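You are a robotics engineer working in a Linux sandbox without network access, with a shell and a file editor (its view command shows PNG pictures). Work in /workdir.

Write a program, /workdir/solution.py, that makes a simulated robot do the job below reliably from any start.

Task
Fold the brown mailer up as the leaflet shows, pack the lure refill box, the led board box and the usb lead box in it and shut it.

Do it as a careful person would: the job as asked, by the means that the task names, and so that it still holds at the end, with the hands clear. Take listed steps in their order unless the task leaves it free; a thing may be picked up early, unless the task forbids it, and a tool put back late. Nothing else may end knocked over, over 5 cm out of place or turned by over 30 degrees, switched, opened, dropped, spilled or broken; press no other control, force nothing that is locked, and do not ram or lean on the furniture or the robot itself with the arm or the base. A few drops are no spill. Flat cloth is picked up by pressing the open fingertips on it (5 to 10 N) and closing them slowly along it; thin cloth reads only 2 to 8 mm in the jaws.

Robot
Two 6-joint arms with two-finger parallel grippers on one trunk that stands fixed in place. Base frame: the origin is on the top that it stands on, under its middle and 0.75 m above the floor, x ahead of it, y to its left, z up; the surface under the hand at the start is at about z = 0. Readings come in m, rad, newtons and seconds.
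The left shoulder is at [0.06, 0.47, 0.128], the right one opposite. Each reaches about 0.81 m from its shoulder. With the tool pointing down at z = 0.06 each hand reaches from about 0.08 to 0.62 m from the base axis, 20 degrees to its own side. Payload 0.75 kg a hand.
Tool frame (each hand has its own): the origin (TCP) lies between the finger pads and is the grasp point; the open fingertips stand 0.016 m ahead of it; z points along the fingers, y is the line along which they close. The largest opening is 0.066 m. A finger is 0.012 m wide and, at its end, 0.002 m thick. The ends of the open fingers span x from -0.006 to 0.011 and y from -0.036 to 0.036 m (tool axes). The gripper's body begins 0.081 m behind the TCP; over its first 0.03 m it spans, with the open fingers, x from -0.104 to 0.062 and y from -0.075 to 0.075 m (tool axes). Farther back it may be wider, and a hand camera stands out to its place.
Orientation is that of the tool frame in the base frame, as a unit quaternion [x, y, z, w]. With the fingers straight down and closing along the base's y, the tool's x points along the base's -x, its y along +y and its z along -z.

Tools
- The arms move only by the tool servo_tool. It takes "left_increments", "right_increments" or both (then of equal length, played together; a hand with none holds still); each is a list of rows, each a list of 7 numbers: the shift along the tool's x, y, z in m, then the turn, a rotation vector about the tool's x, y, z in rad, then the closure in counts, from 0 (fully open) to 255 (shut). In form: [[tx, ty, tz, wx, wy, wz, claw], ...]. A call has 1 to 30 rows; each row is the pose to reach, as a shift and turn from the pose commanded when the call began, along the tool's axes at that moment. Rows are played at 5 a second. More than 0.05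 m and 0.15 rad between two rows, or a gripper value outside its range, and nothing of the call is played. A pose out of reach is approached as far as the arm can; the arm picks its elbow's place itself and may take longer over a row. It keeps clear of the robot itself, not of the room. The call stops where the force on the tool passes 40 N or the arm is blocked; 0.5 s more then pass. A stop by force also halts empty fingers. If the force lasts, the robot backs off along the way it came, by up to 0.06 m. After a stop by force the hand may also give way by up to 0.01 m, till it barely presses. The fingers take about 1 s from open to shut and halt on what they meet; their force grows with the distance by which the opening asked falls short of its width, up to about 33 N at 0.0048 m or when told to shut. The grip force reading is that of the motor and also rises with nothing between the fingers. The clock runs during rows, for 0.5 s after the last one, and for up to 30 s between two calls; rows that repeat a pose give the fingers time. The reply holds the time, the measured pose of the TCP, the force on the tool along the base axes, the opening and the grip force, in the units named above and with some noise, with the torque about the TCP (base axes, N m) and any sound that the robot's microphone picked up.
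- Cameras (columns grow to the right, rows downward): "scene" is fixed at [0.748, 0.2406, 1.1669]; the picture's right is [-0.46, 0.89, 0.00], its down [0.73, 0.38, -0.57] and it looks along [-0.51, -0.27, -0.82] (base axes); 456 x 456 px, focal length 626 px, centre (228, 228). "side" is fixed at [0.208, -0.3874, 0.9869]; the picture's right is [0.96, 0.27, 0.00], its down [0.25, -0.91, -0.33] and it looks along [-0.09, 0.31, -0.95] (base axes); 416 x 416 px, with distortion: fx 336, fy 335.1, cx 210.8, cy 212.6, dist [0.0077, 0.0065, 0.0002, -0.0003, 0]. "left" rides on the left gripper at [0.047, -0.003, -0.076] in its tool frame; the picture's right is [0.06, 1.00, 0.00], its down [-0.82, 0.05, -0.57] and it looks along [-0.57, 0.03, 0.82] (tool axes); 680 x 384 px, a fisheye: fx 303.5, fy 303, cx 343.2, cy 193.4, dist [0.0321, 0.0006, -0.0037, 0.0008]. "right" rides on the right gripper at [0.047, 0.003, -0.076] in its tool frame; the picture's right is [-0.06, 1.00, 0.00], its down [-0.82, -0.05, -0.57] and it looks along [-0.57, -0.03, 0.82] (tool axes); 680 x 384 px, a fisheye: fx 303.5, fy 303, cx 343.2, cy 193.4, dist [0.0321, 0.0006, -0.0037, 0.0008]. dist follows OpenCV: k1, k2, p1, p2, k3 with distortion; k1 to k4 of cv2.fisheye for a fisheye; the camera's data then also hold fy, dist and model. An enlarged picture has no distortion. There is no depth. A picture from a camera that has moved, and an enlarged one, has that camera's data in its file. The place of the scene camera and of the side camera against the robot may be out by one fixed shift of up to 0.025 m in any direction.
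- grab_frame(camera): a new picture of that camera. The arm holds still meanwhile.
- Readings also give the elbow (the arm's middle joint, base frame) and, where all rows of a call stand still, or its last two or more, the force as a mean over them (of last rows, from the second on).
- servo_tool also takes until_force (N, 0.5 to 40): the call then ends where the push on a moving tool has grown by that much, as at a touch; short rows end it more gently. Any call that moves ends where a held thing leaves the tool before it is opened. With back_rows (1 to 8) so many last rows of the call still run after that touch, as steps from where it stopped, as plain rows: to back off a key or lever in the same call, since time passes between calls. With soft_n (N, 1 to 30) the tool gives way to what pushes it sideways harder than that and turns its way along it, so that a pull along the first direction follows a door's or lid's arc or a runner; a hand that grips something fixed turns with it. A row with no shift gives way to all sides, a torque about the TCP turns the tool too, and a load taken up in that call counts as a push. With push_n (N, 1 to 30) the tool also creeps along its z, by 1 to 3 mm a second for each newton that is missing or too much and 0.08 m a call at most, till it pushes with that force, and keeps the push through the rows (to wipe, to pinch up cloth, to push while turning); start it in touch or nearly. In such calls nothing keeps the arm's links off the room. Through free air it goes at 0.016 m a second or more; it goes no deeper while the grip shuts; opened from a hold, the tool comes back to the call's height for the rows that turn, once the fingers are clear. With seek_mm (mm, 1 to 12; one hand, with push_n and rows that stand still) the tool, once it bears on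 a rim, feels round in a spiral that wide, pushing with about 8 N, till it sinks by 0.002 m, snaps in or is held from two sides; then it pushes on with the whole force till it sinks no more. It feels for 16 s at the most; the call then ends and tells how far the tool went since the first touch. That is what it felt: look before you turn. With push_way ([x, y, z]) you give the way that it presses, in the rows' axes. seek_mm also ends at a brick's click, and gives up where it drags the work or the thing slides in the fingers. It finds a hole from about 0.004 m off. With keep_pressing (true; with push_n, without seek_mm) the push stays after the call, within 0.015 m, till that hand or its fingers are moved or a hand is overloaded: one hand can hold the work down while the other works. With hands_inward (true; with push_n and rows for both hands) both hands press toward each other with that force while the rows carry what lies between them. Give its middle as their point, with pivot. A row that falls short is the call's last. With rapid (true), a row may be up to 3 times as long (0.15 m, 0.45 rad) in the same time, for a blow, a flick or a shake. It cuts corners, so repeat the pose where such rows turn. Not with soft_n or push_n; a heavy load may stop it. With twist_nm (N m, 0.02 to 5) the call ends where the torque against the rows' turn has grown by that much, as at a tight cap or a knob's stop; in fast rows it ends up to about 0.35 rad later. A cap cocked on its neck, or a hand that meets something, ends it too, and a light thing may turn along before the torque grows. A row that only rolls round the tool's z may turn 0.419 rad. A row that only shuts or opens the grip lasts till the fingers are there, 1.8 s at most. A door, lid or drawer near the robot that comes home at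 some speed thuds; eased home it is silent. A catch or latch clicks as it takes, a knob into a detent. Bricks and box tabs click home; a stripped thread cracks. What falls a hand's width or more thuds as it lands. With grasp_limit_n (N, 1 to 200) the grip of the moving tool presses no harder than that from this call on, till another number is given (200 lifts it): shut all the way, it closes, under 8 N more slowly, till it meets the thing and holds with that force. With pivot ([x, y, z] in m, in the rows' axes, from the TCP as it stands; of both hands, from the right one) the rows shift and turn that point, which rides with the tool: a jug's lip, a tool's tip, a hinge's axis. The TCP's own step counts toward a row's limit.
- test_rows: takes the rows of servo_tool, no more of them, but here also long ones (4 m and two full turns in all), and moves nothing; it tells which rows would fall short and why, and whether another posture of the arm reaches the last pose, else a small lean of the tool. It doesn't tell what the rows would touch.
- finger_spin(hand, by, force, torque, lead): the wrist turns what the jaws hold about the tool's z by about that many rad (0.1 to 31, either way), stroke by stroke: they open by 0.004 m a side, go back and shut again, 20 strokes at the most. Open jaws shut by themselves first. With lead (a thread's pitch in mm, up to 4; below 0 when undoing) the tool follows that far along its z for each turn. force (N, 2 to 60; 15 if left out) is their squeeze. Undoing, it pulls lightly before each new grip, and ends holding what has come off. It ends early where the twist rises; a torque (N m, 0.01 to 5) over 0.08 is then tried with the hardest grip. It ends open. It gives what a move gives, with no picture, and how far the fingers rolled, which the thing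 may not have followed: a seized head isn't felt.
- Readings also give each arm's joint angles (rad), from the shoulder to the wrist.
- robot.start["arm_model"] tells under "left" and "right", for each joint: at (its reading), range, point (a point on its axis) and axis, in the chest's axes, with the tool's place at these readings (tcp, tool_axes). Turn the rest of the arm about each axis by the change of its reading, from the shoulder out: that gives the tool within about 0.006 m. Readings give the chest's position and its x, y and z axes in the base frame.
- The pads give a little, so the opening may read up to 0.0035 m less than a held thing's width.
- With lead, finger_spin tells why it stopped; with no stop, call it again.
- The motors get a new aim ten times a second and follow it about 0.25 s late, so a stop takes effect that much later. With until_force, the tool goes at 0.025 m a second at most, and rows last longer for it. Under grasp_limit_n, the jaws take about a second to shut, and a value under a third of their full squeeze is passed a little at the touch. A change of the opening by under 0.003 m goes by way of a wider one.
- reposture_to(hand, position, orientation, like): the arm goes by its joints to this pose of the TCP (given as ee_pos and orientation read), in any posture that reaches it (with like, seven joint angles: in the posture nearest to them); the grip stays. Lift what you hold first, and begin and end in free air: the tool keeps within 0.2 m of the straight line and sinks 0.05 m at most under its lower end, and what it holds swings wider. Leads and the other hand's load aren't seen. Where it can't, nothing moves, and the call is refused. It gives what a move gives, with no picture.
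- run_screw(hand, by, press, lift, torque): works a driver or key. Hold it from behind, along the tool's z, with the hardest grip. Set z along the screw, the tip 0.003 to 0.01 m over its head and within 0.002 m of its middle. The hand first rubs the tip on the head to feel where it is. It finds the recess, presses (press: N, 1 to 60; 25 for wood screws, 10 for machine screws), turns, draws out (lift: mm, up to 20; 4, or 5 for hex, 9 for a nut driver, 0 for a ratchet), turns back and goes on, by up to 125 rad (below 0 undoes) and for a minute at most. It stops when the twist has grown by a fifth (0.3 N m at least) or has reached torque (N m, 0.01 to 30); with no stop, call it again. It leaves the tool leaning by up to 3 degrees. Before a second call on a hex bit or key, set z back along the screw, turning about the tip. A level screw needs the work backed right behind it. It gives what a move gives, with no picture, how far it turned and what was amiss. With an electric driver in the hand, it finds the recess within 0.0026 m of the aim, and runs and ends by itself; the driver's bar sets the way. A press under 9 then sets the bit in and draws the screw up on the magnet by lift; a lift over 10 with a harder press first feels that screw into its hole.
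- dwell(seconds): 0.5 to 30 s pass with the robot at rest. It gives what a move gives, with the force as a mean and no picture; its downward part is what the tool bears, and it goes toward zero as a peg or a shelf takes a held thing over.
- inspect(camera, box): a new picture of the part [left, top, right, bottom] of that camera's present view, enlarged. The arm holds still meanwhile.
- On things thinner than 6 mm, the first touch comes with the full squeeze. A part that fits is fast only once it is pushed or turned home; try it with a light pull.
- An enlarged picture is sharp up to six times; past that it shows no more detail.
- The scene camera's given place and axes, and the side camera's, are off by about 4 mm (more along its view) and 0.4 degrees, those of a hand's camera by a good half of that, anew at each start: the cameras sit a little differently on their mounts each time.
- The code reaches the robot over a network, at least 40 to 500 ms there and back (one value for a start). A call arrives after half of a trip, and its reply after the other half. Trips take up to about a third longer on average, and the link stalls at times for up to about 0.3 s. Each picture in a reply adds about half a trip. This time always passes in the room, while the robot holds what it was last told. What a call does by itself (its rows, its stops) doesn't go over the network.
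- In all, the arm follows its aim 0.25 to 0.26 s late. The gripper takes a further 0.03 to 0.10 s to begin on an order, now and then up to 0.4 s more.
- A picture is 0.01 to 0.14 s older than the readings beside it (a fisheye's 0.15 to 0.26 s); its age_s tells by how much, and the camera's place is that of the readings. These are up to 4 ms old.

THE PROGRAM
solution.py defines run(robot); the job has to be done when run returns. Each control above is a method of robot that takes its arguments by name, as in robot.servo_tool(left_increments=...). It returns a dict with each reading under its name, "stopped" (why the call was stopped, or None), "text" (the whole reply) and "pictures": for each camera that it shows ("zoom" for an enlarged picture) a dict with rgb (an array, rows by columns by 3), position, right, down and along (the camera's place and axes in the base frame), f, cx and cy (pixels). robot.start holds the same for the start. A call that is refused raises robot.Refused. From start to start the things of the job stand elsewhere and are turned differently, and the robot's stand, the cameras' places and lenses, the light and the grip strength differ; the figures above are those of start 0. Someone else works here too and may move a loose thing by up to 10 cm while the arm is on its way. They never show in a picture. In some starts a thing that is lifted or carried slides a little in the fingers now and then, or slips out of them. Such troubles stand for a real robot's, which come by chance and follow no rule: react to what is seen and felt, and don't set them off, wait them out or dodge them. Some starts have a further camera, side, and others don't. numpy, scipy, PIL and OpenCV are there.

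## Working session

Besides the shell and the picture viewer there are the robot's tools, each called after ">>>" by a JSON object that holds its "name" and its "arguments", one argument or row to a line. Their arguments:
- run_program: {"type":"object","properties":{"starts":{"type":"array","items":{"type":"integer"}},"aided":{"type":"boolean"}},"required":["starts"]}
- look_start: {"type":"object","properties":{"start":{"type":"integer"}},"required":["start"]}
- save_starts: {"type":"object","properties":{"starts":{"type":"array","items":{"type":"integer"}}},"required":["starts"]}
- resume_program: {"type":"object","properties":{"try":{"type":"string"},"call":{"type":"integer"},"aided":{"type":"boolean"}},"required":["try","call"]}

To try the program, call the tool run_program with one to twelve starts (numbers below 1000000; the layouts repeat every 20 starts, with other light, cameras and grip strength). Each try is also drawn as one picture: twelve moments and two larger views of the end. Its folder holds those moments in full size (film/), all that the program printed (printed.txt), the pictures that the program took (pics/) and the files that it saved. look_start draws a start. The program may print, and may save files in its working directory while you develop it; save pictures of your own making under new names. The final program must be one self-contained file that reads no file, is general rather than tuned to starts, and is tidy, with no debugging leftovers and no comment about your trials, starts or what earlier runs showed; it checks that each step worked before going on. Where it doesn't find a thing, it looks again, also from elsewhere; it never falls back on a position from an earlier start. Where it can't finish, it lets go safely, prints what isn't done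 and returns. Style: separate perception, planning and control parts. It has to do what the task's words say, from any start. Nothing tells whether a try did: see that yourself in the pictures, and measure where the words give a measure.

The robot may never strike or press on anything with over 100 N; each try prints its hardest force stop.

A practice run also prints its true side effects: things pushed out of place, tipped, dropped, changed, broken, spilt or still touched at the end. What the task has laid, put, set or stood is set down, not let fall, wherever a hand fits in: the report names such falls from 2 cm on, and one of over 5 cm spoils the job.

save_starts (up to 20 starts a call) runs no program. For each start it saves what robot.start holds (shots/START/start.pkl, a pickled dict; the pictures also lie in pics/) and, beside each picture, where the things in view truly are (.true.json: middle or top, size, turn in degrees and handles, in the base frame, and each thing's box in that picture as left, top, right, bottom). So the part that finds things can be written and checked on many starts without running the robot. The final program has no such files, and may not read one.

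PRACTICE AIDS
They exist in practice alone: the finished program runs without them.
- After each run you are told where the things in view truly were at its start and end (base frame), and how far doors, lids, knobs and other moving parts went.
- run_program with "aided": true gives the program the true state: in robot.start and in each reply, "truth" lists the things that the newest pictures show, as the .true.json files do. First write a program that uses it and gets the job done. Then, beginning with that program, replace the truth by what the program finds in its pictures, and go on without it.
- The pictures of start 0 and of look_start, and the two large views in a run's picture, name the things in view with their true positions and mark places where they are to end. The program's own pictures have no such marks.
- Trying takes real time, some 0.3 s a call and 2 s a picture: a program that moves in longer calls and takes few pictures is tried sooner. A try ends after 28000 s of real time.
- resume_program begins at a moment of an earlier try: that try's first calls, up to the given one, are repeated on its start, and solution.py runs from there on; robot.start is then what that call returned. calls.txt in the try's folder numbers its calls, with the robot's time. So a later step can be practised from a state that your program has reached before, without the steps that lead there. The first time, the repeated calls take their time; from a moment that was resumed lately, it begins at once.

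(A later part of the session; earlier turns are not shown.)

```bash
cd /workdir; cat src/e_tslides.py src/f_control.py src/g_job.py
```

```text
class Slides:
    """All places to which the mailer can be slid by its front wall, on a grid through where it stands."""

    STRIDE, TURNS, REGRIP = 20.0, 36, 400.0

    def __init__(self, shape, place, chains, room):
        self.chains, self.room = chains, room
        xs, ys = (np.arange(low, high, self.STRIDE) + (at - low) % self.STRIDE
                  for at, low, high in zip(place[:2, 3], (0, -330), (480, 330)))
        x, y, yaw = np.meshgrid(xs, ys, heading(place) + np.arange(self.TURNS) * 2 * np.pi / self.TURNS, indexing="ij")
        self.places = stack_poses(spin(2, yaw), np.stack([x, y, 0 * x], -1)).reshape(-1, 4, 4)
        start = np.abs(self.places - place).sum((1, 2)).argmin()
        gaps = room.card_gap(self.places, card_points(Mailer(np.eye(4), shape.folds)))
        support = room.support(self.places, PANELS["floor"].outline)
        free = np.flatnonzero((gaps >= min(gaps[start] - 3, 12)) & (support >= min(support[start] - 3, 0)))
        grips = [stroke for stroke in pinches(shape, "front", (-40, 40), [shape], [shape], (-30, 0, 30)) if stroke.sound]
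        self.grips = list(itertools.product(chains, grips))
        nodes = np.full((len(self.grips) + 1, x.size), -1)
        nodes[-1, free] = 0
        for layer, (side, stroke) in zip(nodes, self.grips):
            key = stroke.keys[stroke.legs.index("grip")]
            q = chains[side].joints(self.places[free] @ np.array([[stroke.keys[0].tool], [key.tool]]))
            able = np.flatnonzero(joint_room(q).min(0) > 0.04)
            layer[free[able[room.arm_gap(chains[side], q[1, able], 30.0, coarse=True) > 10]]] = 0
        self.layers, self.cells = np.nonzero(nodes == 0)
        nodes[self.layers, self.cells] = np.arange(len(self.cells))
        self.resting = nodes[-1]
        graph = self.graph(nodes.reshape(-1, *x.shape), 1 + 2 * ramp(gaps, 35, 10))
        self.lengths, self.before = csgraph.dijkstra(graph, directed=False, indices=self.resting[start], return_predecessors=True)

    def graph(self, nodes, tightness):
        """Edges between neighbouring places under one grip, and from each grip to the mailer at rest."""
        held, edges = nodes[:-1], []
        for step in list(itertools.product((-1, 0, 1), repeat=3))[14:]:
            padded = np.pad(held, ((0, 0), (1, 1), (1, 1), (0, 0)), constant_values=-1)
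            edges.append((np.roll(padded, step, (1, 2, 3))[:, 1:-1, 1:-1], self.STRIDE * np.linalg.norm(step)))
        costs = vec(*(self.REGRIP / 2 + 100 * stroke.cost for _, stroke in self.grips))[:, None, None, None]
        edges.append((np.broadcast_to(nodes[-1], held.shape), costs))
        a, b, weights = [], [], []
        for neighbours, cost in edges:
            linked = (held >= 0) & (neighbours >= 0)
            a.append(held[linked])
            b.append(neighbours[linked])
            weights.append(np.broadcast_to(cost, held.shape)[linked] * tightness[self.cells[a[-1]]])
        return sparse.csr_matrix((np.concatenate(weights), (np.concatenate(a), np.concatenate(b))), (len(self.cells),) * 2)

    def toward(self, step, limit):
        """The first grip and its row of places on the way to where the step costs less than the limit, or None."""
        cells = np.flatnonzero(self.resting >= 0)
        cells = cells[np.isfinite(self.lengths[self.resting[cells]]) & (self.lengths[self.resting[cells]] > 0)]
        cells = cells[step.room_left(self.room, self.places[cells]) > 12]
        cells = np.random.default_rng(0).permutation(cells)[:3000]
        if not len(cells):
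            return None
        efforts = self.lengths[self.resting[cells]] / 900
        hopes = step.promise(self.chains, self.places[cells]) + efforts
        found = []
        for _ in range(40):
            i = hopes.argmin()
            if not np.isfinite(hopes[i]) or len(found) == 4:
                break
            place = self.places[cells[i]]
            plan = step.choose(self.chains, self.room, place, margin=6)
            if plan and plan.cost < limit:
                found.append((plan.cost + efforts[i], cells[i]))
            apart = np.linalg.norm((self.places[cells] - place)[:, :2] @ np.diag([140, 0, 0, 1.0]), axis=(1, 2))
            hopes = np.where(apart < 40, np.inf, hopes + 0.5 * ramp(apart, 130, 40) * (plan is None))
        if not found:
            return None
        way = [self.resting[min(found)[1]]]
        while self.before[way[-1]] >= 0:
            way.append(self.before[way[-1]])
        way = list(itertools.takewhile(lambda node: self.layers[node] < len(self.grips), way[-2::-1]))
        return *self.grips[self.layers[way[0]]], self.places[self.cells[way]]


# ======================================================================================
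# Control
# ======================================================================================

class Trouble(Exception):
    """A step did not go as it should."""


Row = namedtuple("Row", "q opening force squeeze", defaults=(NO_FORCE, 0.0))


class Servo:
    """One soft arm: turns wanted joint angles into commands that allow for sag, friction and a push."""

    FRICTION = vec(4, 14, 8.5, 4, 4.5, 4.5) * 1e-3
    STIFFNESS = vec(100, 265, 227, 30, 37, 20) * 1e3
    SAG = vec(0, 42, 28, 40, 30, 0) * 1e-6

    def __init__(self, side, reading):
        self.side, self.chain = side, Chain(side)
        self.read(reading)
        self.command = pose(np.diag([-1.0, 1, -1]), self.read_pose[:3, 3])
        self.bias, self.slack, self.friction = np.zeros(6), np.zeros(6), self.FRICTION.copy()
        self.aim, self.grip, self.push, self.squeeze = self.read_q, OPEN, NO_FORCE, 0.0

    def read(self, reading):
        side = self.side
        self.read_pose = pose(Rotation.from_quat(reading[side + "_orientation"]).as_matrix(),
                              1000 * np.array(reading[side + "_ee_pos"]))
        self.read_q = self.joints_for(self.read_pose)
        self.opening = 1000 * reading[side + "_opening"]
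        self.force = np.array(reading.get(side + "_mean force", reading[side + "_force"]))

    def joints_for(self, read_pose):
        return solve_joints(inverse(self.chain.nominal) @ read_pose)

    @property
    def q(self):
        return self.read_q + self.chain.zeros

    @property
    def tool(self):
        return self.chain.tool(self.q)

    @property
    def wanted(self):
        """The true joint angles that the last row asked for."""
        return self.aim + self.chain.zeros

    def droop(self, q, force=NO_FORCE):
        """How far the command must lead the joints to carry the hand and to push with this force."""
        T, elbow, wrist, hinges = links(q)
        origins = np.array([0 * elbow, 0 * elbow, elbow, wrist, wrist, wrist])
        weight = np.cross(hinges, apply(T, -120 * Z) - origins)[:, 2]
        return self.SAG * weight + self.bias + np.cross(hinges, apply(T, TIP * Z) - origins) @ force / self.STIFFNESS

    def commands(self, rows):
        poses, before = [], self.read_q
        for row in rows:
            q = row.q - self.chain.zeros
            self.slack = np.clip(self.slack + (q - before) / 0.0015, -1, 1)
            poses.append(self.chain.nominal @ links(q + self.droop(q, row.force) + self.friction * self.slack)[0])
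            before = q
        return poses

    def lead(self):
        return wrap(self.joints_for(self.command) - self.read_q) - self.droop(self.read_q)

    def learn(self, q_before):
        """After a move through free air, bring sag and friction nearer to what the joints did."""
        miss = (self.lead() - self.friction * self.slack) * (np.abs(self.slack) > 0.99)
        miss = np.clip(miss, -0.01, 0.01) * (np.abs(self.read_q - q_before) > 0.002)
        self.bias += 0.35 * miss
        self.friction = np.clip(self.friction + 0.2 * miss * self.slack, 0.5 * self.FRICTION, 1.6 * self.FRICTION)
        self.take_up_slack()

    def take_up_slack(self):
        self.slack = np.clip(self.lead() / self.friction, -1, 1)


class Driver:
    """Plays paths on the robot and keeps its latest readings."""

    def __init__(self, robot):
        self.robot = robot
        self.arms = {side: Servo(side, robot.start) for side in SHOULDERS}
        self.heard = ""

    def note(self, reply):
        for arm in self.arms.values():
            arm.read(reply)
        return reply

    def play(self, side, rows, free=False, **options):
        """Play the rows; tells whether the arm got through all of them."""
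        arm = self.arms[side]
        for part in np.array_split(np.arange(len(rows)), -(-len(rows) // 30)):
            chunk, q_before = [rows[i] for i in part], arm.read_q
            poses = arm.commands(chunk)
            steps = [inverse(arm.command) @ T for T in poses]
            increments = [[*(T[:3, 3] / 1000).tolist(), *rotvec(T).tolist(),
                           float(np.clip(255 * (1 - (row.opening - row.squeeze) / OPEN), 0, 255))]
                          for T, row in zip(steps, chunk)]
            reply = self.note(self.robot.servo_tool(**{side + "_increments": increments}, **options))
            self.heard += reply["text"]
            arm.command, arm.aim = poses[-1], chunk[-1].q - arm.chain.zeros
            arm.grip, arm.push, arm.squeeze = chunk[-1][1:]
            if reply["stopped"] or "out of reach" in reply["text"]:
                for halted in self.arms.values() if reply["stopped"] else [arm]:
                    halted.command, halted.aim, halted.push = halted.read_pose, halted.read_q, NO_FORCE
                    halted.take_up_slack()
                return False
            if free:
                arm.learn(q_before)
        return True

    def swing(self, side, waypoints, opening, squeeze=0.0):
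        """Move through free air, straight in joint space from waypoint to waypoint."""
        arm = self.arms[side]
        path = joint_path([arm.wanted, *waypoints], 30, 0.12)
        return self.play(side, [Row(q, opening, NO_FORCE, squeeze) for q in path[1:]], free=True)

    def follow(self, side, keys, stride=12.0, hold=0, **options):
        """Move the tool in straight lines through the keys."""
        arm = self.arms[side]
        keys = dense([Key(arm.chain.tool(arm.wanted), arm.grip, arm.push, arm.squeeze), *keys], stride, 0.1)[1:]
        rows = [Row(arm.chain.joints(key.tool), *key[1:]) for key in keys]
        return self.play(side, rows + rows[-1:] * hold, **options)


# ======================================================================================
# The job
# ======================================================================================

PARKED = {side: vec(-s * 0.15, -0.75, 2.1, 0, 1.6, 0) for side, s in (("left", -1), ("right", 1))}
COMFORTABLE = 2.0


class Bench:
    """Moves the arms about safely and looks at things; holds what is known of the scene."""

    def __init__(self, robot):
        self.robot, self.driver = robot, Driver(robot)
        self.arms = self.driver.arms
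        self.calibration, self.room, self.mailer = Calibration(), Room(), None
        self.fixed = {name: View(picture, name) for name, picture in robot.start["pictures"].items()
                      if name not in SHOULDERS}
        self.rng = np.random.default_rng(1)

    def posture(self, side):
        arm = self.arms[side]
        return arm.chain, arm.q, arm.opening

    def surroundings(self, side):
        card = card_points(self.mailer) if self.mailer else np.zeros((0, 3))
        return Surroundings(self.arms[side].chain, self.room, card, self.posture(OTHER[side]))

    def travel(self, side, goal, opening=OPEN):
        arm = self.arms[side]
        waypoints = self.surroundings(side).route(arm.wanted, goal, max(opening, arm.grip))
        if waypoints is None:
            raise Trouble(f"no free way for the {side} arm")
        if not self.driver.swing(side, waypoints, opening):
            raise Trouble(f"the {side} arm was held up on its way")

    def park(self, *sides):
        for side in sides:
            if np.abs(self.arms[side].wanted - PARKED[side]).max() > 0.2:
                self.travel(side, PARKED[side])

    def shoot(self, source, target=None, radius=None):
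        """A view from a camera; from a fixed one enlarged round the target, if one is given."""
        if target is None or source in SHOULDERS:
            picture = self.robot.grab_frame(camera=source)["pictures"][source]
        else:
            whole = self.fixed[source]
            half = min(radius * whole.focal[0] / np.linalg.norm(target - whole.pose[:3, 3]), whole.size[0] / 2)
            middle = np.clip(whole.project(target), half, np.array(whole.size) - half)
            box = [int(v) for v in (*(middle - half), *(middle + half))]
            picture = self.robot.inspect(camera=source, box=box)["pictures"]["zoom"]
        view = View(picture, source, self.arms[source].read_q if source in SHOULDERS else None)
        view.pose = self.calibration.camera(view)
        view.hide_robot([self.posture(side) for side in SHOULDERS], source)
        return view

    def calibrate(self):
        """Look at the flat blank from many postures and learn where hands and cameras truly are."""
        def use(view):
            self.calibration.sight(view, self.mailer)
            self.mailer = self.calibration.solve(self.mailer)
            for name, arm in self.arms.items():
                arm.chain = Chain(name, self.calibration.errors[name])

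        for source in self.fixed:
            use(self.shoot(source, apply(self.mailer.place, 60 * Y), 270))
        for side, arm in self.arms.items():
            visited = []
            while self.calibration.count(side) < 7:
                if len(visited) == 14:
                    raise Trouble(f"the {side} hand's camera does not make out the blank")
                self.travel(side, self.fresh_viewpoint(side, visited))
                visited.append(arm.q)
                use(self.shoot(side))
            self.park(side)

    def fresh_viewpoint(self, side, visited):
        """A free posture that shows the blank and differs most from the visited ones."""
        chain, around = self.arms[side].chain, self.surroundings(side)
        targets = apply(self.mailer.place, self.rng.uniform((-70, -20, 0), (70, 110, 0), (3000, 3)))
        farthest = 300 if visited else 380
        q = viewpoints(chain, targets, (farthest - 110, farthest), (0, 55), len(targets), self.rng)
        scale = vec(3, 2, 2, 1.5, 1.5, 0.7)
        novelty = cdist(q * scale, np.array(visited) * scale).min(1) if visited else -np.abs(q - PARKED[side]).sum(1)
        for candidate in q[np.argsort(-np.minimum(novelty, 2.2) - 0.2 * self.rng.random(len(q)))]:
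            if around.gaps(candidate[None], OPEN)[0] > 55:
                return candidate
        raise Trouble(f"the {side} hand cannot get a look at the blank")

    @property
    def chains(self):
        return {side: arm.chain for side, arm in self.arms.items()}

    @property
    def shape(self):
        return Shape(self.mailer.folds)

    def expect(self, changes):
        self.mailer = Mailer(self.mailer.place, self.shape.but(changes).folds)

    def prepare(self, make_step):
        """Plan a step; where it would be awkward or impossible, slide the mailer to a better place first."""
        for slides_left in range(4, -1, -1):
            step = make_step(self.shape)
            plan = step.choose(self.chains, self.room, self.mailer.place)
            if plan and plan.cost < COMFORTABLE + 0.5 * (4 - slides_left):
                return plan
            way = None
            if slides_left and self.shape.degrees("front") > 40:
                slides = Slides(self.shape, self.mailer.place, self.chains, self.room)
                way = slides.toward(step, plan.cost - 0.4 if plan else np.inf)
            if way is None:
                break
            self.slide(*way)
            self.observe()
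        if plan is None:
            raise Trouble("the arms cannot get at the mailer for the next step")
        return plan

    def slide(self, side, grip, places):
        """Pinch the front wall and slide the mailer through the places."""
        self.park(OTHER[side])
        choice = Choice(0, side, grip, [self.chains[side].joints(places[0] @ grip.keys[0].tool)])
        self.approach(choice)
        self.play(choice, "grip", hold=3, grasp_limit_n=200)
        if not 0.3 < self.arms[side].opening < 8:
            places = places[:1]
        self.driver.follow(side, [grip.placed(pose(p=Z) @ place, "grip")[0] for place in places], 16)
        self.mailer = self.mailer.moved(places[-1])
        self.play(choice, "open", "leave")

    def approach(self, choice):
        if np.abs(self.arms[choice.side].wanted - choice.joints[0]).max() > 0.01:
            self.travel(choice.side, choice.joints[0], choice.stroke.keys[0].opening)
        self.play(choice, "near", hold=1)

    def play(self, choice, *legs, stride=9.0, **options):
        return self.driver.follow(choice.side, choice.stroke.placed(self.mailer.place, *legs), stride, **options)

    def take(self, hold):
        self.approach(hold)
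        self.play(hold, "set")

    def let_go(self, hold):
        self.driver.follow(hold.side, hold.stroke.placed(self.mailer.place, "near")[::-1])

    def scissor(self, name, places, lean, shut=False, wait=0):
        """One stroke of the scissors; tells whether the panel stayed in the grip."""
        work = self.prepare(lambda shape: Step(scissors(shape, name, places, lean, shut))).work
        self.park(OTHER[work.side])
        self.approach(work)
        self.play(work, "set", hold=1)
        self.play(work, "grip", hold=3, grasp_limit_n=25 if shut else 12.5)
        self.play(work, "fold", hold=2)
        held = shut or self.arms[work.side].opening > work.stroke.notes["span"] - 6
        if wait:
            self.robot.dwell(seconds=wait)
        self.play(work, "open", "leave")
        if held:
            self.mailer = Mailer(self.mailer.place, work.stroke.shapes[-1].folds)
        return held

    def two_handed(self, make_step, wait=0):
        """Play a stroke while the other hand holds the mailer."""
        _, work, hold = self.prepare(make_step)
        self.take(hold)
        self.approach(work)
        if "grip" in work.stroke.legs:
            self.play(work, "grip", hold=3, grasp_limit_n=200)
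        self.play(work, "fold", hold=2)
        if wait:
            self.robot.dwell(seconds=wait)
        self.play(work, "back", "open", "leave")
        self.mailer = Mailer(self.mailer.place, work.stroke.shapes[-1].folds)
        self.let_go(hold)
```

```bash
cd /workdir; cat src/d_vision.py
```

```text
# ======================================================================================
# Perception
# ======================================================================================

class View:
    """One picture with its lens and the pose that its camera is believed to have."""

    def __init__(self, picture, source=None, read_q=None):
        self.source, self.read_q = source, read_q
        self.rgb = picture["rgb"].astype(np.float32)
        self.focal = vec(picture["f"], picture.get("fy", picture["f"]))
        self.centre = vec(picture["cx"], picture["cy"]) - 0.5
        self.dist = picture.get("dist")
        self.fisheye = picture.get("model") == "fisheye"
        u, _, vt = np.linalg.svd(np.column_stack([picture[k] for k in ("right", "down", "along")]))
        self.pose = self.read_pose = pose(u @ vt, 1000 * np.asarray(picture["position"]))
        self.size = self.rgb.shape[1::-1]
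        smooth = cv2.GaussianBlur(self.rgb, (0, 0), 0.8) + 8
        self.light = np.log(smooth.mean(2))
        self.brown = np.log(smooth[..., 0] / smooth[..., 2])
        self.green = np.log(smooth[..., 1] / np.sqrt(smooth[..., 0] * smooth[..., 2]))
        self.usable = cv2.erode((smooth.max(2) > 22).astype(np.uint8), np.ones((5, 5)))

    def project(self, points, camera=None):
        p = apply(inverse(self.pose if camera is None else camera), points)
        if self.fisheye:
            r = np.hypot(p[..., 0], p[..., 1]) + 1e-9
            t = np.arctan2(r, p[..., 2])
            scale = t * np.polyval([*self.dist[::-1], 1], t * t) / r
        else:
            scale = 1 / np.maximum(p[..., 2], 1)
            if self.dist is not None:
                r2 = (p[..., 0] ** 2 + p[..., 1] ** 2) * scale ** 2
                scale = scale * (1 + self.dist[0] * r2 + self.dist[1] * r2 * r2)
        return self.centre + self.focal * p[..., :2] * scale[..., None]

    def rays(self, pixels):
        m = (np.asarray(pixels, float) - self.centre) / self.focal
        r = np.linalg.norm(m, axis=-1, keepdims=True) + 1e-9
        t = r
        for _ in range(4 if self.dist is not None else 0):
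            t = r / np.polyval([*self.dist[:4 if self.fisheye else 2][::-1], 1], t * t)
        t = t if self.fisheye else np.arctan(t)
        return np.concatenate([m / r * np.sin(t), np.cos(t)], -1) @ self.pose[:3, :3].T

    def hide_robot(self, arms, own=None, border=4):
        """Mark what the robot covers. arms holds a chain, joint angles and opening for each arm."""
        columns, rows = (np.arange(0, n, 4) + 1.5 for n in self.size)
        rays, eye = self.rays(np.stack(np.meshgrid(columns, rows), -1)), self.pose[:3, 3]
        covered = np.zeros(rays.shape[:2], bool)
        balls = [(POLE_LOW + share * (POLE_HIGH - POLE_LOW), POLE_RADIUS + 5) for share in np.linspace(0, 1, 36)]
        balls += [(25 * Z, FOOT_RADIUS + 6), (60 * Z, FOOT_RADIUS), (POLE_HIGH, 110)]
        for chain, q, opening in arms:
            balls += [(SHOULDERS[chain.side] * vec(1, 1, 0.6), BASE_RADIUS + 15)]
            balls += list(zip(chain.spheres(q), ARM_RADII)) * (chain.side != own)
            T = chain.tool(q)
            pieces = slice(0, len(FINGERS) + 1 if chain.side == own else None)
            for normals, offsets in zip(PIECE_NORMALS[pieces] @ T[:3, :3].T, piece_offsets(opening)):
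                slope = rays @ normals.T
                t = (offsets - normals @ (eye - T[:3, 3])) / (slope + 1e-12)
                covered |= np.where(slope < 0, t, 0).max(-1).clip(0) < np.where(slope > 0, t, np.inf).min(-1)
        for centre, radius in balls:
            reach = np.linalg.norm(centre - eye)
            covered |= rays @ (centre - eye) > np.sqrt(max(reach ** 2 - radius ** 2, 0))
        covered = cv2.resize(covered.astype(np.uint8), self.size, interpolation=cv2.INTER_NEAREST)
        self.usable &= 1 - cv2.dilate(covered, np.ones((2 * border + 1,) * 2))

    @staticmethod
    def sample(layer, pixels, outside=0):
        grid = pixels.reshape(-1, pixels.shape[-2], 2).astype(np.float32)
        return cv2.remap(layer, grid, None, cv2.INTER_LINEAR, borderValue=outside).reshape(pixels.shape[:-1])


Edges = namedtuple("Edges", "panel point outward crease")


def make_edges(spacing=5.0):
    """Points along the cut edges and creases of the blank, and round its four slots."""
    rows = []

    def trace(index, a, b, outward):
        count = max(1, int(np.linalg.norm(b - a) / spacing))
        for share in (np.arange(count) + 0.5) / count:
            p = a + share * (b - a)
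            joined = [i for i, other in enumerate(PANELS.values()) if other.beyond(p + 0.3 * outward) < 0]
            name = NAMES[index]
            notch = name == "front" and abs(p[0]) < 14 and p[1] < -100
            tab = name[0] == "inner" and abs(p[0]) > INNER_END - 1 and 16 < abs(p[1]) < 43
            if not notch and not tab:
                rows.append((index, vec(*p, CARD / 2), vec(*outward, 0), bool(joined)))

    for index, panel in enumerate(PANELS.values()):
        for a, b, outward in zip(panel.outline, np.roll(panel.outline, -1, 0), panel.normals):
            trace(index, a, b, outward)
    return Edges(*map(np.array, zip(*rows)))


EDGES = make_edges()


def first_hit(frames, eye, targets):
    """Which panel each ray from the eye through a target meets first, and at what share of the way."""
    share = np.full(len(targets), np.inf)
    which = np.full(len(targets), -1)
    for index, name in enumerate(NAMES):
        back = inverse(frames[name])
        origin, ways = apply(back, eye), (targets - eye) @ back[:3, :3].T
        t = (CARD / 2 - origin[2]) / (ways[:, 2] + 1e-12)
        hit = (t > 0) & (t < share) & (PANELS[name].beyond(origin[:2] + t[:, None] * ways[:, :2]) < 0)
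        share[hit], which[hit] = t[hit], index
    return which, share


def outline_in(view, frames):
    """The edge points that should stand out against the surroundings in this view.

    Gives their panels, their places in the blank, their pixels and the outward normals in the picture.
    """
    T = np.array([frames[name] for name in NAMES])[EDGES.panel]
    R, eye = T[:, :3, :3], view.pose[:3, 3]
    points = np.einsum("nij,nj->ni", R, EDGES.point) + T[:, :3, 3]
    outward, normal = np.einsum("nij,nj->ni", R, EDGES.outward), R[:, :, 2]
    tangent = np.cross(outward, normal)
    away = unit(np.cross(tangent, points - eye))
    away *= np.sign(np.sum(away * outward, 1))[:, None]
    rim = np.sign(np.sum(away * normal, 1))[:, None] * CARD / 2
    points = points + rim * normal
    keep = (first_hit(frames, eye, points + 0.8 * away)[0] < 0) & (first_hit(frames, eye, points + 4 * away)[0] < 0)
    pixels = view.project(points)
    along = unit(view.project(points + tangent) - pixels)
    across = np.column_stack([along[:, 1], -along[:, 0]])
    across *= np.sign(np.sum(across * (view.project(points + away) - pixels), 1))[:, None]
    keep &= view.sample(view.usable, pixels[None])[0] > 0
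    return EDGES.panel[keep], (EDGES.point + rim * Z)[keep], pixels[keep], across[keep]


def find_steps(view, pixels, across, reach):
    """Along each normal, the offset and height of the likeliest step from card to not card."""
    offsets = np.arange(-reach - 3, reach + 3.1, 0.5)
    line = pixels[:, None] + offsets[:, None] * across[:, None]
    brown = view.sample(view.brown, line, np.nan)
    step = -ndimage.gaussian_filter1d(brown, 2.0, axis=1, order=1) * 6.5
    clear = ndimage.minimum_filter1d(view.sample(view.usable, line), 9, axis=1) > 0
    step = np.where(clear & np.isfinite(step), step, 0)[:, 5:-5]
    offsets = offsets[5:-5]
    peak = np.zeros_like(step, bool)
    peak[:, 1:-1] = (step[:, 1:-1] >= step[:, :-2]) & (step[:, 1:-1] > step[:, 2:])
    peak[:, 1:-1] &= (step[:, :-2] > 0) & (step[:, 2:] > 0)
    best = np.argmax(np.where(peak, np.minimum(step, 0.25), 0) * np.exp(-0.5 * (offsets / reach) ** 2), 1)
    best = np.clip(best, 1, len(offsets) - 2)
    rows = np.arange(len(best))
    before, at, after = step[rows, best - 1], step[rows, best], step[rows, best + 1]
    fine = 0.25 * (before - after) / np.minimum(before - 2 * at + after, -1e-9)
    return offsets[best] + np.clip(fine, -0.25, 0.25), np.where(peak[rows, best], at, 0)


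Fit = namedtuple("Fit", "x covariance met share")


def fit_outline(views, unpack, spread, reaches, start=None):
    """Find the parameters for which the mailer's outline lies on the edges in the views.

    unpack turns parameters into a Mailer and one camera pose per view; spread is their prior
    deviation from zero. Gives the parameters, their covariance and the share of edges that were met.
    """
    x = np.zeros(len(spread)) if start is None else start.copy()

    def pixels_of(params, matches):
        mailer, cameras = unpack(params)
        frames = mailer.frames()
        T = np.array([frames[name] for name in NAMES])
        return np.concatenate([
            np.sum((view.project(np.einsum("nij,nj->ni", T[panel, :3, :3], flat) + T[panel, :3, 3], camera)
                    - seen) * across, 1)
            for view, camera, (panel, flat, seen, across) in zip(views, cameras, matches)])

    for reach in reaches:
        mailer, cameras = unpack(x)
        frames, matches, expected = mailer.frames(), [], 0
        for view, camera in zip(views, cameras):
            view.pose = camera
            panel, flat, pixels, across = outline_in(view, frames)
            offset, height = find_steps(view, pixels, across, reach) if len(pixels) else (np.zeros(0),) * 2
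            good = height > 0.06
            matches.append((panel[good], flat[good], (pixels + offset[:, None] * across)[good], across[good]))
            expected += len(pixels)
        miss = pixels_of(x, matches)
        J = np.column_stack([(pixels_of(x + d, matches) - miss) / 1e-3 for d in np.diag(1e-3 * spread)])
        step = np.zeros(len(x))
        for scale in np.geomspace(reach, max(reach / 4, 0.8), 5):
            weight = 1 / (1 + ((miss + J @ step) / scale) ** 2) ** 2 / max(reach / 3, 1.0) ** 2
            information = J.T @ (weight[:, None] * J) + np.eye(len(x))
            step = -np.linalg.solve(information, J.T @ (weight * miss) + x / spread)
        x = x + step * spread
    for view, camera in zip(views, unpack(x)[1]):
        view.pose = camera
    met = np.sum(np.abs(miss + J @ step) < 1.5)
    return Fit(x, np.linalg.inv(information) * np.outer(spread, spread), met, met / max(expected, 1))


def fit_best(views, unpack, spread, tries, reach):
    """fit_outline from the likeliest of several starts drawn from the prior."""
    def agreement(x):
        mailer, cameras = unpack(x)
        frames, total = mailer.frames(), 0
        for view, camera in zip(views, cameras):
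            view.pose = camera
            _, _, pixels, across = outline_in(view, frames)
            if len(pixels):
                sides = pixels[:, None] + reach * vec(-0.8, -0.3, 0.3, 0.8)[:, None] * across[:, None]
                steps = view.sample(view.brown, sides) @ vec(1, 1, -1, -1) / 2
                total += np.sum((np.clip(steps, -0.25, 0.25) - 0.03) * view.sample(view.usable, sides).min(1))
        return total

    starts = [np.zeros(len(spread))]
    if tries:
        draws = np.random.default_rng(0).normal(0, spread, (tries, len(spread)))
        starts += sorted(draws, key=agreement)[-3:]
    reaches = [*np.geomspace(reach, 3, 6), 2.5, 2]
    best = None
    for start in starts:
        fit = fit_outline(views, unpack, spread, reaches, start)
        best = fit if best is None or fit.met * fit.share > best.met * best.share else best
        if best.share > 0.85:
            break
    for view, camera in zip(views, unpack(best.x)[1]):
        view.pose = camera
    return best


# ---- Calibration of arms and cameras against the flat blank ----

Sighting = namedtuple("Sighting", "source read_q read_pose relative weights")
TIP_CORNERS = np.array([(7.6, -33.3, TIP), (7.6, 33.3, TIP)])
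FIXED_SPREAD = vec(12, 12, 12, .006, .006, .006)
SIGHTING_NOISE = vec(.4, .4, .4, .0012, .0012, .0012)


def find_tips(view, mount):
    """The pixels of the far corners of the open fingertips in a hand camera's view."""
    found = []
    for expected, inward in zip(view.project(TIP_CORNERS, mount), (1, -1)):
        window = expected + np.stack(np.meshgrid(*[np.arange(-22, 22, 0.25)] * 2), -1)
        grey = view.sample(view.rgb.mean(2), window)
        finger = np.percentile(grey, 6)
        level = min((finger + np.percentile(grey, 65)) / 2, 1.5 * finger + 15)
        _, regions = cv2.connectedComponents((grey < level).astype(np.uint8))
        dark = window[regions == np.bincount(regions[grey <= finger]).argmax()]
        found.append(dark[np.argsort(dark @ vec(inward, -1))[-6:]].mean(0))
    return np.array(found)


class Calibration:
    """The errors of both arms and of the fixed cameras, as far as the sightings tell them."""

    SPREADS = {"left": Chain.SPREAD, "right": Chain.SPREAD, "scene": FIXED_SPREAD, "side": FIXED_SPREAD}

    def __init__(self):
        self.errors = {source: 0 * spread for source, spread in self.SPREADS.items()}
        self.sightings = []
        self.lenses, self.tips = {}, {side: [] for side in SHOULDERS}

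    def camera(self, shot, errors=None):
        errors = (errors or self.errors)[shot.source]
        if shot.source in SHOULDERS:
            return Chain(shot.source, errors).camera(shot.read_q, shot.read_pose)
        return nudged(shot.read_pose, errors)

    def count(self, source):
        return sum(sighting.source == source for sighting in self.sightings)

    def sight(self, view, blank):
        """Fit one view of the flat blank and keep what it tells; gives the fit."""
        guess, rough = self.camera(view), self.count(view.source) < 3
        spread = vec(10, 10, 10, .07, .07, .07) * (1 if rough else 0.5)
        if view.source in SHOULDERS:
            reach, mount = 30, inverse(Chain(view.source).tool(view.read_q)) @ view.read_pose
            self.lenses[view.source] = view, mount
            self.tips[view.source].append(find_tips(view, mount))
        else:
            reach, spread = 16, vec(12, 12, 12, .012, .012, .012)
        fit = fit_best([view], lambda x: (blank, [nudged(guess, x)]), spread, 200 if rough else 40, reach)
        if fit.share > 0.7 and fit.met > 50:
            weights = np.linalg.cholesky(np.linalg.inv(fit.covariance + np.diag(SIGHTING_NOISE ** 2))).T
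            self.sightings.append(Sighting(view.source, view.read_q, view.read_pose, inverse(blank.place) @ view.pose, weights))
        return fit

    def solve(self, blank):
        """Adjust all errors and the blank's place to the sightings; gives the blank."""
        spread = np.concatenate([*self.SPREADS.values(), [20, 20, 0.05]])
        cuts = np.cumsum([len(s) for s in self.SPREADS.values()])

        def unpack(z):
            *errors, (x, y, yaw) = np.split(z * spread, cuts)
            return dict(zip(self.SPREADS, errors)), nudged(blank.place, vec(x, y, 0, 0, 0, yaw))

        def misses(z):
            errors, place = unpack(z)
            blanks = [s.weights @ difference(self.camera(s, errors), place @ s.relative) for s in self.sightings]
            tips = [2 * (view.project(TIP_CORNERS, nudged(mount, errors[side][12:])) - np.median(self.tips[side], 0)).ravel()
                    for side, (view, mount) in self.lenses.items()]
            return np.concatenate([z, *blanks, *tips])

        start = np.concatenate([*self.errors.values(), np.zeros(3)]) / spread
        self.errors, place = unpack(optimize.least_squares(misses, start, loss="soft_l1", f_scale=3, max_nfev=8).x)
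        return blank.moved(place)


# ---- The things on the table, found by laying their shapes over what the views show ----

CELL = 8.0
GRID = np.stack(np.meshgrid(np.arange(-704, 900, CELL), np.arange(-800, 801, CELL), indexing="ij"), -1)
STENCIL = np.stack(np.meshgrid(*[np.arange(-40, 41) * CELL] * 2, indexing="ij"), -1)
BOARD_SIZE, LEAFLET_SIZE = vec(130, 280, 12), vec(420, 193, 265)


def ramp(values, zero, one):
    return np.clip((values - zero) / (one - zero), 0, 1)


def on_grid(view, layer, height):
    """A layer of the view as it falls on the level plane at this height, and where it can be trusted."""
    points = np.dstack([GRID, np.full(GRID.shape[:2], height)])
    pixels = view.project(points)
    steep = unit(view.pose[:3, 3] - points)[..., 2] > 0.3
    ahead = unit(points - view.pose[:3, 3]) @ view.pose[:3, 2] > 0.3
    return view.sample(layer, pixels), view.sample(view.usable, pixels) * steep * ahead


def shades(view):
    """How much each pixel looks like card, white paper, a printed box and the bare table, from 0 to 1."""
    near = (np.abs(GRID[..., 0] - 150) < 280) & (np.abs(GRID[..., 1]) < 420)
    (brown, seen), (light, _), (green, _) = (on_grid(view, layer, 0) for layer in (view.brown, view.light, view.green))
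    seen = (seen > 0) & near
    if seen.sum() < 200:
        return dict.fromkeys(("card", "white", "print", "table"), np.zeros_like(view.brown))
    seen &= np.abs(brown - np.percentile(brown[seen], 25)) < 0.06
    brown, green = view.brown - np.median(brown[seen]), view.green - np.median(green[seen])
    light = view.light - np.median(light[seen])
    white = ramp(light, 0.2, 0.35) * ramp(np.abs(brown), 0.17, 0.1)
    return {"card": ramp(brown, 0.15, 0.3) * ramp(np.abs(green), 0.2, 0.12),
            "white": white,
            "print": np.maximum(ramp(np.hypot(np.minimum(brown, 0), 2 * green), 0.2, 0.4), white),
            "table": ramp(np.hypot(brown, 2 * green), 0.14, 0.07) * ramp(light, 0.35, 0.22)}


def evidence(views, shade, height):
    """From -1 to 1 for each cell at this height: whether the views show the shade there."""
    total, count = 0, 0
    for view in views:
        values, seen = on_grid(view, view.shades[shade], height)
        total, count = total + (2 * values - 1) * seen, count + seen
    return (total / np.maximum(count, 1.5)).astype(np.float32)


def best_place(layers, turns=360):
    """Where stencils match their evidence best; each layer is (evidence, weight of a point in the thing's frame)."""
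    shape, middle = (256, 256), len(STENCIL) // 2
    spectra = fft.rfft2(np.array([layer for layer, _ in layers]), shape)
    stencils = np.array([weight(STENCIL) for _, weight in layers], np.float32)
    stencils /= np.abs(stencils).sum()
    best = (-np.inf, None)
    for degrees in range(0, turns, 3):
        M = cv2.getRotationMatrix2D((middle, middle), degrees, 1)
        turned = np.array([cv2.warpAffine(stencil, M, stencil.shape) for stencil in stencils])
        score = fft.irfft2(np.sum(spectra * np.conj(fft.rfft2(turned, shape)), 0), shape)
        score = np.roll(score, (middle, middle), (0, 1))[:GRID.shape[0], :GRID.shape[1]]
        cell = np.unravel_index(score.argmax(), score.shape)
        best = max(best, (score[cell], planar(*GRID[cell], rad(degrees))), key=lambda found: found[0])
    return best


def beyond_blank(xy):
    return np.min([panel.beyond(xy) for panel in PANELS.values()], 0)


def beyond_box(points, half):
    return (np.abs(points) - half).max(-1)


def band(distance, low, high):
    return 1.0 * ((distance > low) & (distance <= high))


def find_blank(views):
    def stencil(xy):
        distance = beyond_blank(xy)
        return band(distance, -99, 0) - 1.5 * band(distance, 3, 24)

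    return best_place([(evidence(views, "card", CARD), stencil)])


def find_board(views, mailer):
    off_blank = beyond_blank(apply(inverse(mailer.place), np.dstack([GRID, 0 * GRID[..., 0]]))[..., :2]) > 8
    half = BOARD_SIZE[:2] / 2
    printed = (evidence(views, "print", 28) + 0.4) * off_blank.astype(np.float32)
    bare = evidence(views, "table", 6) * off_blank.astype(np.float32)
    return best_place([
        (evidence(views, "card", 12) * off_blank.astype(np.float32), lambda xy: 1.5 * band(beyond_box(xy, half), -10, 0)),
        (printed, lambda xy: band(beyond_box(xy, half), -99, -24)),
        (bare, lambda xy: band(beyond_box(xy, half), 6, 22) - 0.5 * band(beyond_box(xy, half), -99, 0))], 180)


def find_leaflet(views):
    width, depth, height = LEAFLET_SIZE

    def face(z):
        def stencil(xy):
            strip = np.abs(xy[..., 1] - depth * (z / height - 0.5)) < 12
            return strip * (band(np.abs(xy[..., 0]), -1, width / 2) - 2 * band(np.abs(xy[..., 0]), width / 2 + 8, width / 2 + 40))
        return evidence(views, "white", z), stencil

    def foreground(xy):
        return band(xy[..., 1], -depth / 2 - 48, -depth / 2 - 6) * (np.abs(xy[..., 0]) < width / 2)

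    return best_place([*map(face, (16, 50, 110, 170, 240)), (-evidence(views, "white", 0), foreground),
                       (evidence(views, "table", 0), foreground)])
```

```bash
cd /workdir; cat harness.py exp.py dev.py solution.py t5.py o; ls my runs pics start0/pics | head -120
```

```text
"""dev harness: from harness import *; b=begin(robot[,run,n]); mark(b,name)"""
import os
os.environ.setdefault('OMP_NUM_THREADS','1')
from dev import *
import dev,builtins,time,traceback
def log(*a):
    with open('out.txt','a') as f: builtins.print(*a,file=f)
dev.print=log
def short(n): return ''.join(w[0] for w in n.split()).upper()
class Spy:
    def __init__(s,robot,n=0):
        s.robot=robot; s.start=robot.start; s.Refused=robot.Refused; s.n=n; s.truth={}; s.see(robot.start); s.t=robot.start.get('time',0); s.verbose=True
    def see(s,r):
        for t in s.truth.values(): t['old']=True
        for t in r.get('truth',[]): s.truth[t['name'].replace('brown mailer ','')]=t
    def __getattr__(s,name):
        def f(**k):
            s.n+=1; r=getattr(s.robot,name)(**k); s.see(r); s.t=r.get('time',s.t)
            if name in('servo_tool','dwell'):
                ex=[l for l in r['text'].split('\n') if not l.startswith(('time','left_','right_','chest','left joints','right joints','stops so far'))]
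                if ex: log('   TEXT',s.n,[e[:170] for e in ex])
            return r
        return f
    def angles(s):
        if 'brown mailer' not in s.truth: return ''
        m=s.truth['brown mailer']
        return '| '+' '.join(f"{short(n)}={t['now']:.0f}{'?' if t.get('old') else ''}" for n,t in sorted(s.truth.items()) if 'now' in t and abs(t['now'])>1.5)+f" | {[round(1000*c) for c in m['centre']]} {m['yaw']:.0f} t{m['tilt']}"
def mark(b,name):
    r=b.robot; b.robot=b.driver.robot=None
    os.makedirs('st',exist_ok=True); pickle.dump((b,r.truth),open(f'st/{r.n}.pkl','wb')); b.robot=b.driver.robot=r
    log(f'== {name} call {r.n} t={r.t:.0f} cpu={time.process_time():.0f}',r.angles())
def begin(robot,run=None,n=0,cls=None):
    r=Spy(robot,n)
    if run is None: return (cls or Bench)(r)
    b,tr=pickle.load(open(glob.glob(f'/workdir/runs/{run}*/st/{n}.pkl')[0],'rb')); r.truth={**tr,**r.truth}
    b.robot=b.driver.robot=r
    if cls: b.__class__=cls
    return b
def keep(b,v,name,m=None,k=1):
    cv2.imwrite(name+'.png',overlay(v,m,k) if m else v.rgb[:,:,::-1].astype(np.uint8)); pickle.dump((v,b.mailer,dict(b.robot.truth)),open(name+'.pkl','wb'))
def snap(b,name,cam='scene',at=(0,20,40),r=190):
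    v=b.shoot(cam,apply(b.mailer.place,at),r); keep(b,v,name); return v
def show(b,side,tag='',finger=0):
    a=b.arms[side]; M=b.mailer.place; T=a.tool
    log(f'[{b.robot.n}] {tag} {side[0]} tip',apply(inverse(M)@T,(0,finger*a.opening/2,TIP)).round(1),'err',(M[:3,:3].T@(T[:3,3]-a.chain.tool(a.wanted)[:3,3])).round(1),'F',(M[:3,:3].T@a.force).round(0),'op',round(a.opening,1),b.robot.angles())
def plan(b,strokes,holds=None):
    t=time.process_time(); strokes=list(strokes); holds=list(holds) if holds else None
    r=choose(strokes,holds,b.chains,b.room,b.mailer.place)
    if r is None: log('NO PLAN',[len(reachable(strokes,c,b.mailer.place)) for c in b.chains.values()],sum(bool(s.sound) for s in strokes)); raise Trouble('no plan')
    for c in r:
        if c: log('  plan',c.side,round(c.cost,2),c.stroke.notes,round(time.process_time()-t,1))
    return r
def stepwise(b,c,cuts,tag='',finger=0,stride=10.):
    keys=c.stroke.placed(b.mailer.place); b.travel(c.side,c.joints[0],keys[0].opening); i=1
    for j in list(cuts)+[len(keys)]:
        ok=b.driver.follow(c.side,keys[i:j],stride); show(b,c.side,f'{tag}{j-1}',finger); i=j
        if not ok: return False
    return True
LONG={'front':'front wall','back':'back wall','lid':'lid','tuck':'tuck flap','front ear':'front ear','back ear':'back ear','wing':'lid wing','outer':'outer wall','top':'wall top','inner':'inner wall'}
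def tname(n): return LONG[n] if isinstance(n,str) else ('left ','right ')[n[1]>0]+LONG[n[0]]
def true_folds(b):
    for c in b.fixed: b.robot.grab_frame(camera=c)
    b.mailer=b.mailer.folded({n:rad(b.robot.truth[tname(n)]['now']) for n in CREASES if tname(n) in b.robot.truth}); log('  truth',b.robot.angles())
from harness import *
def hull(b,place0):
    pts=[apply(place0,CARD_POINTS)[:,:2]]+[[(60+dx,s*470+dy) for dx in(-200,90) for dy in (-90,90)] for s in(-1,1)]
    for T,h in((b.room.board,BOARD_SIZE/2),(b.room.leaflet,LEAFLET_SIZE/2)):
        pts.append(apply(T,[(h[0]*i,h[1]*j,0) for i in(-1,1) for j in(-1,1)])[:,:2])
    P=Polygon(np.vstack(pts)); P.offsets+=40; return P
class Dev(Bench):
    k=0
    def observe(b,tag=None,**k):
        b.park('left','right')
        V=[b.shoot(c,apply(b.mailer.place,(0,30,60)),250) for c in b.fixed]
        b.mailer=b.mailer.folded({n:rad(b.robot.truth[tname(n)]['now']) for n in CREASES if tname(n) in b.robot.truth and not b.robot.truth[tname(n)].get('old0')}); m=b.mailer
        def unpack(x): return Mailer(m.place@planar(*x),m.folds),[v.pose for v in V]
        f=fit_best(V,unpack,vec(8,8,.06),60,20); b.mailer=unpack(f.x)[0]
        log('  seen: moved',(f.x*vec(1,1,57.3)).round(1),'share',round(f.share,2),b.robot.angles())
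        for v in V: keep(b,v,f'v{b.robot.n}_{v.source}')
    def prepare(b,mk):
        t=time.process_time(); p=Bench.prepare(b,mk)
        log(' plan',round(p.cost,2),*[(c.side,{k:round(float(v)) for k,v in c.stroke.notes.items()}) for c in p[1:] if c],f'{time.process_time()-t:.0f}s'); return p
    def slide(b,side,grip,places):
        log(' slide',side,grip.notes,xyt(places[0]),'->',xyt(places[-1]),len(places)); Bench.slide(b,side,grip,places)
    def play(b,c,*legs,**o):
        r=Bench.play(b,c,*legs,**o)
        if not r or set(legs)&b.loud: show(b,c.side,'+'.join(legs)+('' if r else ' STOPPED'))
        if 'fold' in legs and b.snaps: keep(b,b.shoot('scene',apply(b.mailer.place,(0,30,80)),220),f'f{b.robot.n}'); log('   ',b.robot.angles())
        return r
    loud={'fold'}; snaps=False
def resume(robot,run,n):
    b=begin(robot,run,n,Dev)
    for a in b.arms.values(): a.squeeze=getattr(a,'squeeze',0)
    if getattr(b.room,'table',None) is None: b.room=Room(b.room.board,b.room.leaflet); b.room.table=hull(b,b.mailer.place)
    return b
FLOOR=list(itertools.product((-72,-40,0,40,72),(-34,0,34)))
def lid_lifts(S,top=100):
    t=max(S.degrees('tuck'),44)
    way=[S.but({'back':a,'lid':l,'tuck':k}) for a,l,k in((0,0,t),(15,6,t-5),(35,10,t-20),(55,12,10),(78,13,5),(top,14,0))]
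    return pinches(S,'tuck',(-40,0,40),way,[S.but({'back':a,'lid':4,'tuck':k}) for a,k in((80,10),(settled(top),25))],pull=5)
import glob,os,pickle,json,sys
for _f in sorted(glob.glob('/workdir/src/*.py')): exec(compile(open(_f).read(),_f,'exec'))
np.set_printoptions(precision=2,suppress=True,linewidth=200)
def sheet(ims,out='/workdir/my/g.png',n=2,H=None):
    H=H or max(i.shape[0] for i in ims)
    ims=[cv2.resize(i,(int(i.shape[1]*H/i.shape[0]),H),interpolation=cv2.INTER_AREA) if i.shape[0]!=H else i for i in ims]
    rows=[np.hstack(ims[i:i+n]) for i in range(0,len(ims),n)]; W=max(r.shape[1] for r in rows)
    cv2.imwrite(out,np.vstack([np.pad(r,((0,0),(0,W-r.shape[1]),(0,0))) for r in rows]))
def overlay(v,m,k=1,text=''):
    im=cv2.resize(v.rgb[:,:,::-1].astype(np.uint8),None,fx=k,fy=k,interpolation=cv2.INTER_CUBIC)
    us=cv2.resize(v.usable,None,fx=k,fy=k,interpolation=cv2.INTER_NEAREST)==0; im[us,0]=np.minimum(im[us,0],195)+60
    for u in outline_in(v,m.frames())[2]: cv2.circle(im,tuple((((u+.5)*k-.5)*8).astype(int)),9,(0,0,255),-1,cv2.LINE_AA,3)
    cv2.putText(im,text,(4,16),0,0.5,(0,255,255),1)
    return im
def truth_of(s):
    D={}
    for c in('scene','side','left','right'):
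        T=json.load(open(f'/workdir/shots/{s}/pics/000_{c}.true.json'))
        for t in (T if isinstance(T,list) else T['things']): D[t['name']]=t
    return D
def tpose(t): return planar(1000*t['centre'][0],1000*t['centre'][1],rad(t['yaw']))
def xyt(T): return vec(T[0,3],T[1,3],np.degrees(heading(T))).round(1)
def wire(im,v,T,pts,col,k=1):
    P=apply(T,pts); P=np.concatenate([np.linspace(a,b,8) for a,b in zip(P,np.roll(P,-1,0))])
    cv2.polylines(im,[(((v.project(P)+.5)*k-.5)*8).clip(-2e4,2e4).astype(np.int32)],True,col,1,cv2.LINE_AA,3)
import sys; sys.path.insert(0,'/workdir')
from exp import *
def run(robot):
    b=resume(robot,'020',49); b.observe()
    P=(-65,-35,35,65)
    b.scissor('front',P,50); b.scissor('front',P,50); b.scissor('front',P,47,True,15)
    b.observe(); mark(b,'front')
    b.scissor('tuck',(-40,0,40),50); b.scissor('tuck',(-40,0,40),50)
    b.observe(); mark(b,'tuck')
    b.snaps=True
    b.two_handed(lambda S:Step(lid_lifts(S),presses(S,[p for p in FLOOR if p[1]>=0],20)),wait=5)
    b.observe(); mark(b,'lid')
from exp import *
import exp,harness; exp.log=harness.log=builtins.print
def load(run,n):
    b,_=pickle.load(open(glob.glob(f'/workdir/runs/{run}*/st/{n}.pkl')[0],'rb'))
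    if getattr(b.room,'table',None) is None: b.room=Room(b.room.board,b.room.leaflet); b.room.table=hull(b,b.mailer.place)
    return b
def test(b,mk,name=''):
    t=time.time(); S=b.shape; st=mk(S); t1=time.time()-t
    p=st.choose(b.chains,b.room,b.mailer.place)
    print(name,len(st.strokes),'sound',sum(s.sound for s in st.strokes[::max(1,len(st.strokes)//100)]),'here',p and round(p.cost,2),f'{t1:.1f} {time.time()-t:.1f}s')
    if not p or p.cost>COMFORTABLE:
      for _ in range(3):
        sl=Slides(S,b.mailer.place,b.chains,b.room); t2=time.time()-t; w=sl.toward(st,p.cost-.4 if p else np.inf)
        if not w: print('  no slide',len(sl.cells)); break
        b.mailer=b.mailer.moved(w[2][-1]); p=st.choose(b.chains,b.room,b.mailer.place)
        print('  slide',w[0],len(w[2]),xyt(w[2][-1]),p and round(p.cost,2),f'{t2:.1f} {time.time()-t:.1f}s')
        if p: break
    if p: print('   ',*[(c.side,{k:round(float(v)) for k,v in c.stroke.notes.items()}) for c in p[1:] if c]); b.mailer=Mailer(b.mailer.place,p.work.stroke.shapes[-1].folds)
    return p
if __name__=='__main__':
    b=load('020',49); P=(-65,-35,35,65)
    test(b,lambda S:Step(scissors(S,'front',P,50)))
    test(b,lambda S:Step(scissors(S,'front',P,50)))
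    test(b,lambda S:Step(scissors(S,'front',P,47,True)))
    test(b,lambda S:Step(scissors(S,'tuck',(-40,0,40),50)),'tuck')
    test(b,lambda S:Step(scissors(S,'tuck',(-40,0,40),50)),'tuck')
    test(b,lambda S:Step(lid_lifts(S),presses(S,[p for p in FLOOR if p[1]>=0],20)),'lid')
    SIDE=[(s*x,y) for s in(-1,1) for x in(125,190) for y in(-30,0,30)]
    test(b,lambda S:Step(pushes(S,'back',[(54,a) for a in(-60,0,60)],138),presses(S,SIDE)),'back')
    for n in('front ear','back ear'):
      for s in(-1,1):
        test(b,lambda S:Step(pushes(S,(n,s),[(40,np.dot(PANELS[n,s].axis,Y)*(1 if n[0]=='b' else -1)*96)],140),presses(S,[p for p in SIDE if p[0]*s<0]+[(-72*s,0)])),n)
#!/bin/bash
d=$(ls -d /workdir/runs/* | sort | tail -1); echo $d; cut -c1-${W:-260} $d/out.txt; tail -8 $d/printed.txt | cut -c1-200
if [ $# -gt 0 ]; then python3 - "$@" <<F
import sys; sys.path.insert(0,'/workdir')
from lib import *
import glob
fs=[]
for a in sys.argv[3:]: fs+=sorted(glob.glob('$d/'+a+'.png'),key=os.path.getmtime)
sheet(fs,'/workdir/my/g.png',int(sys.argv[1]),int(sys.argv[2]))
F
fi
my:
cal016.pkl
g.png
g2.png
leaf.png
ortho.png
sc_a.png
sc_b.png
sd_a.png

pics:

runs:
002_start9
003_start9
004_start9
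005_start9
006_start8
007_start8
008_start8
009_start8
010_start2
010_start8
011_start8
012_start8
013_start8
014_start15
015_start8
016_start8
017_start8
018_start28
018_start48
018_start8
019_start8
020_start8
021_start8
022_start8
023_start8

start0/pics:
000_left.json
000_left.png
000_right.json
000_right.png
000_scene.json
000_scene.png
000_side.json
000_side.png
```

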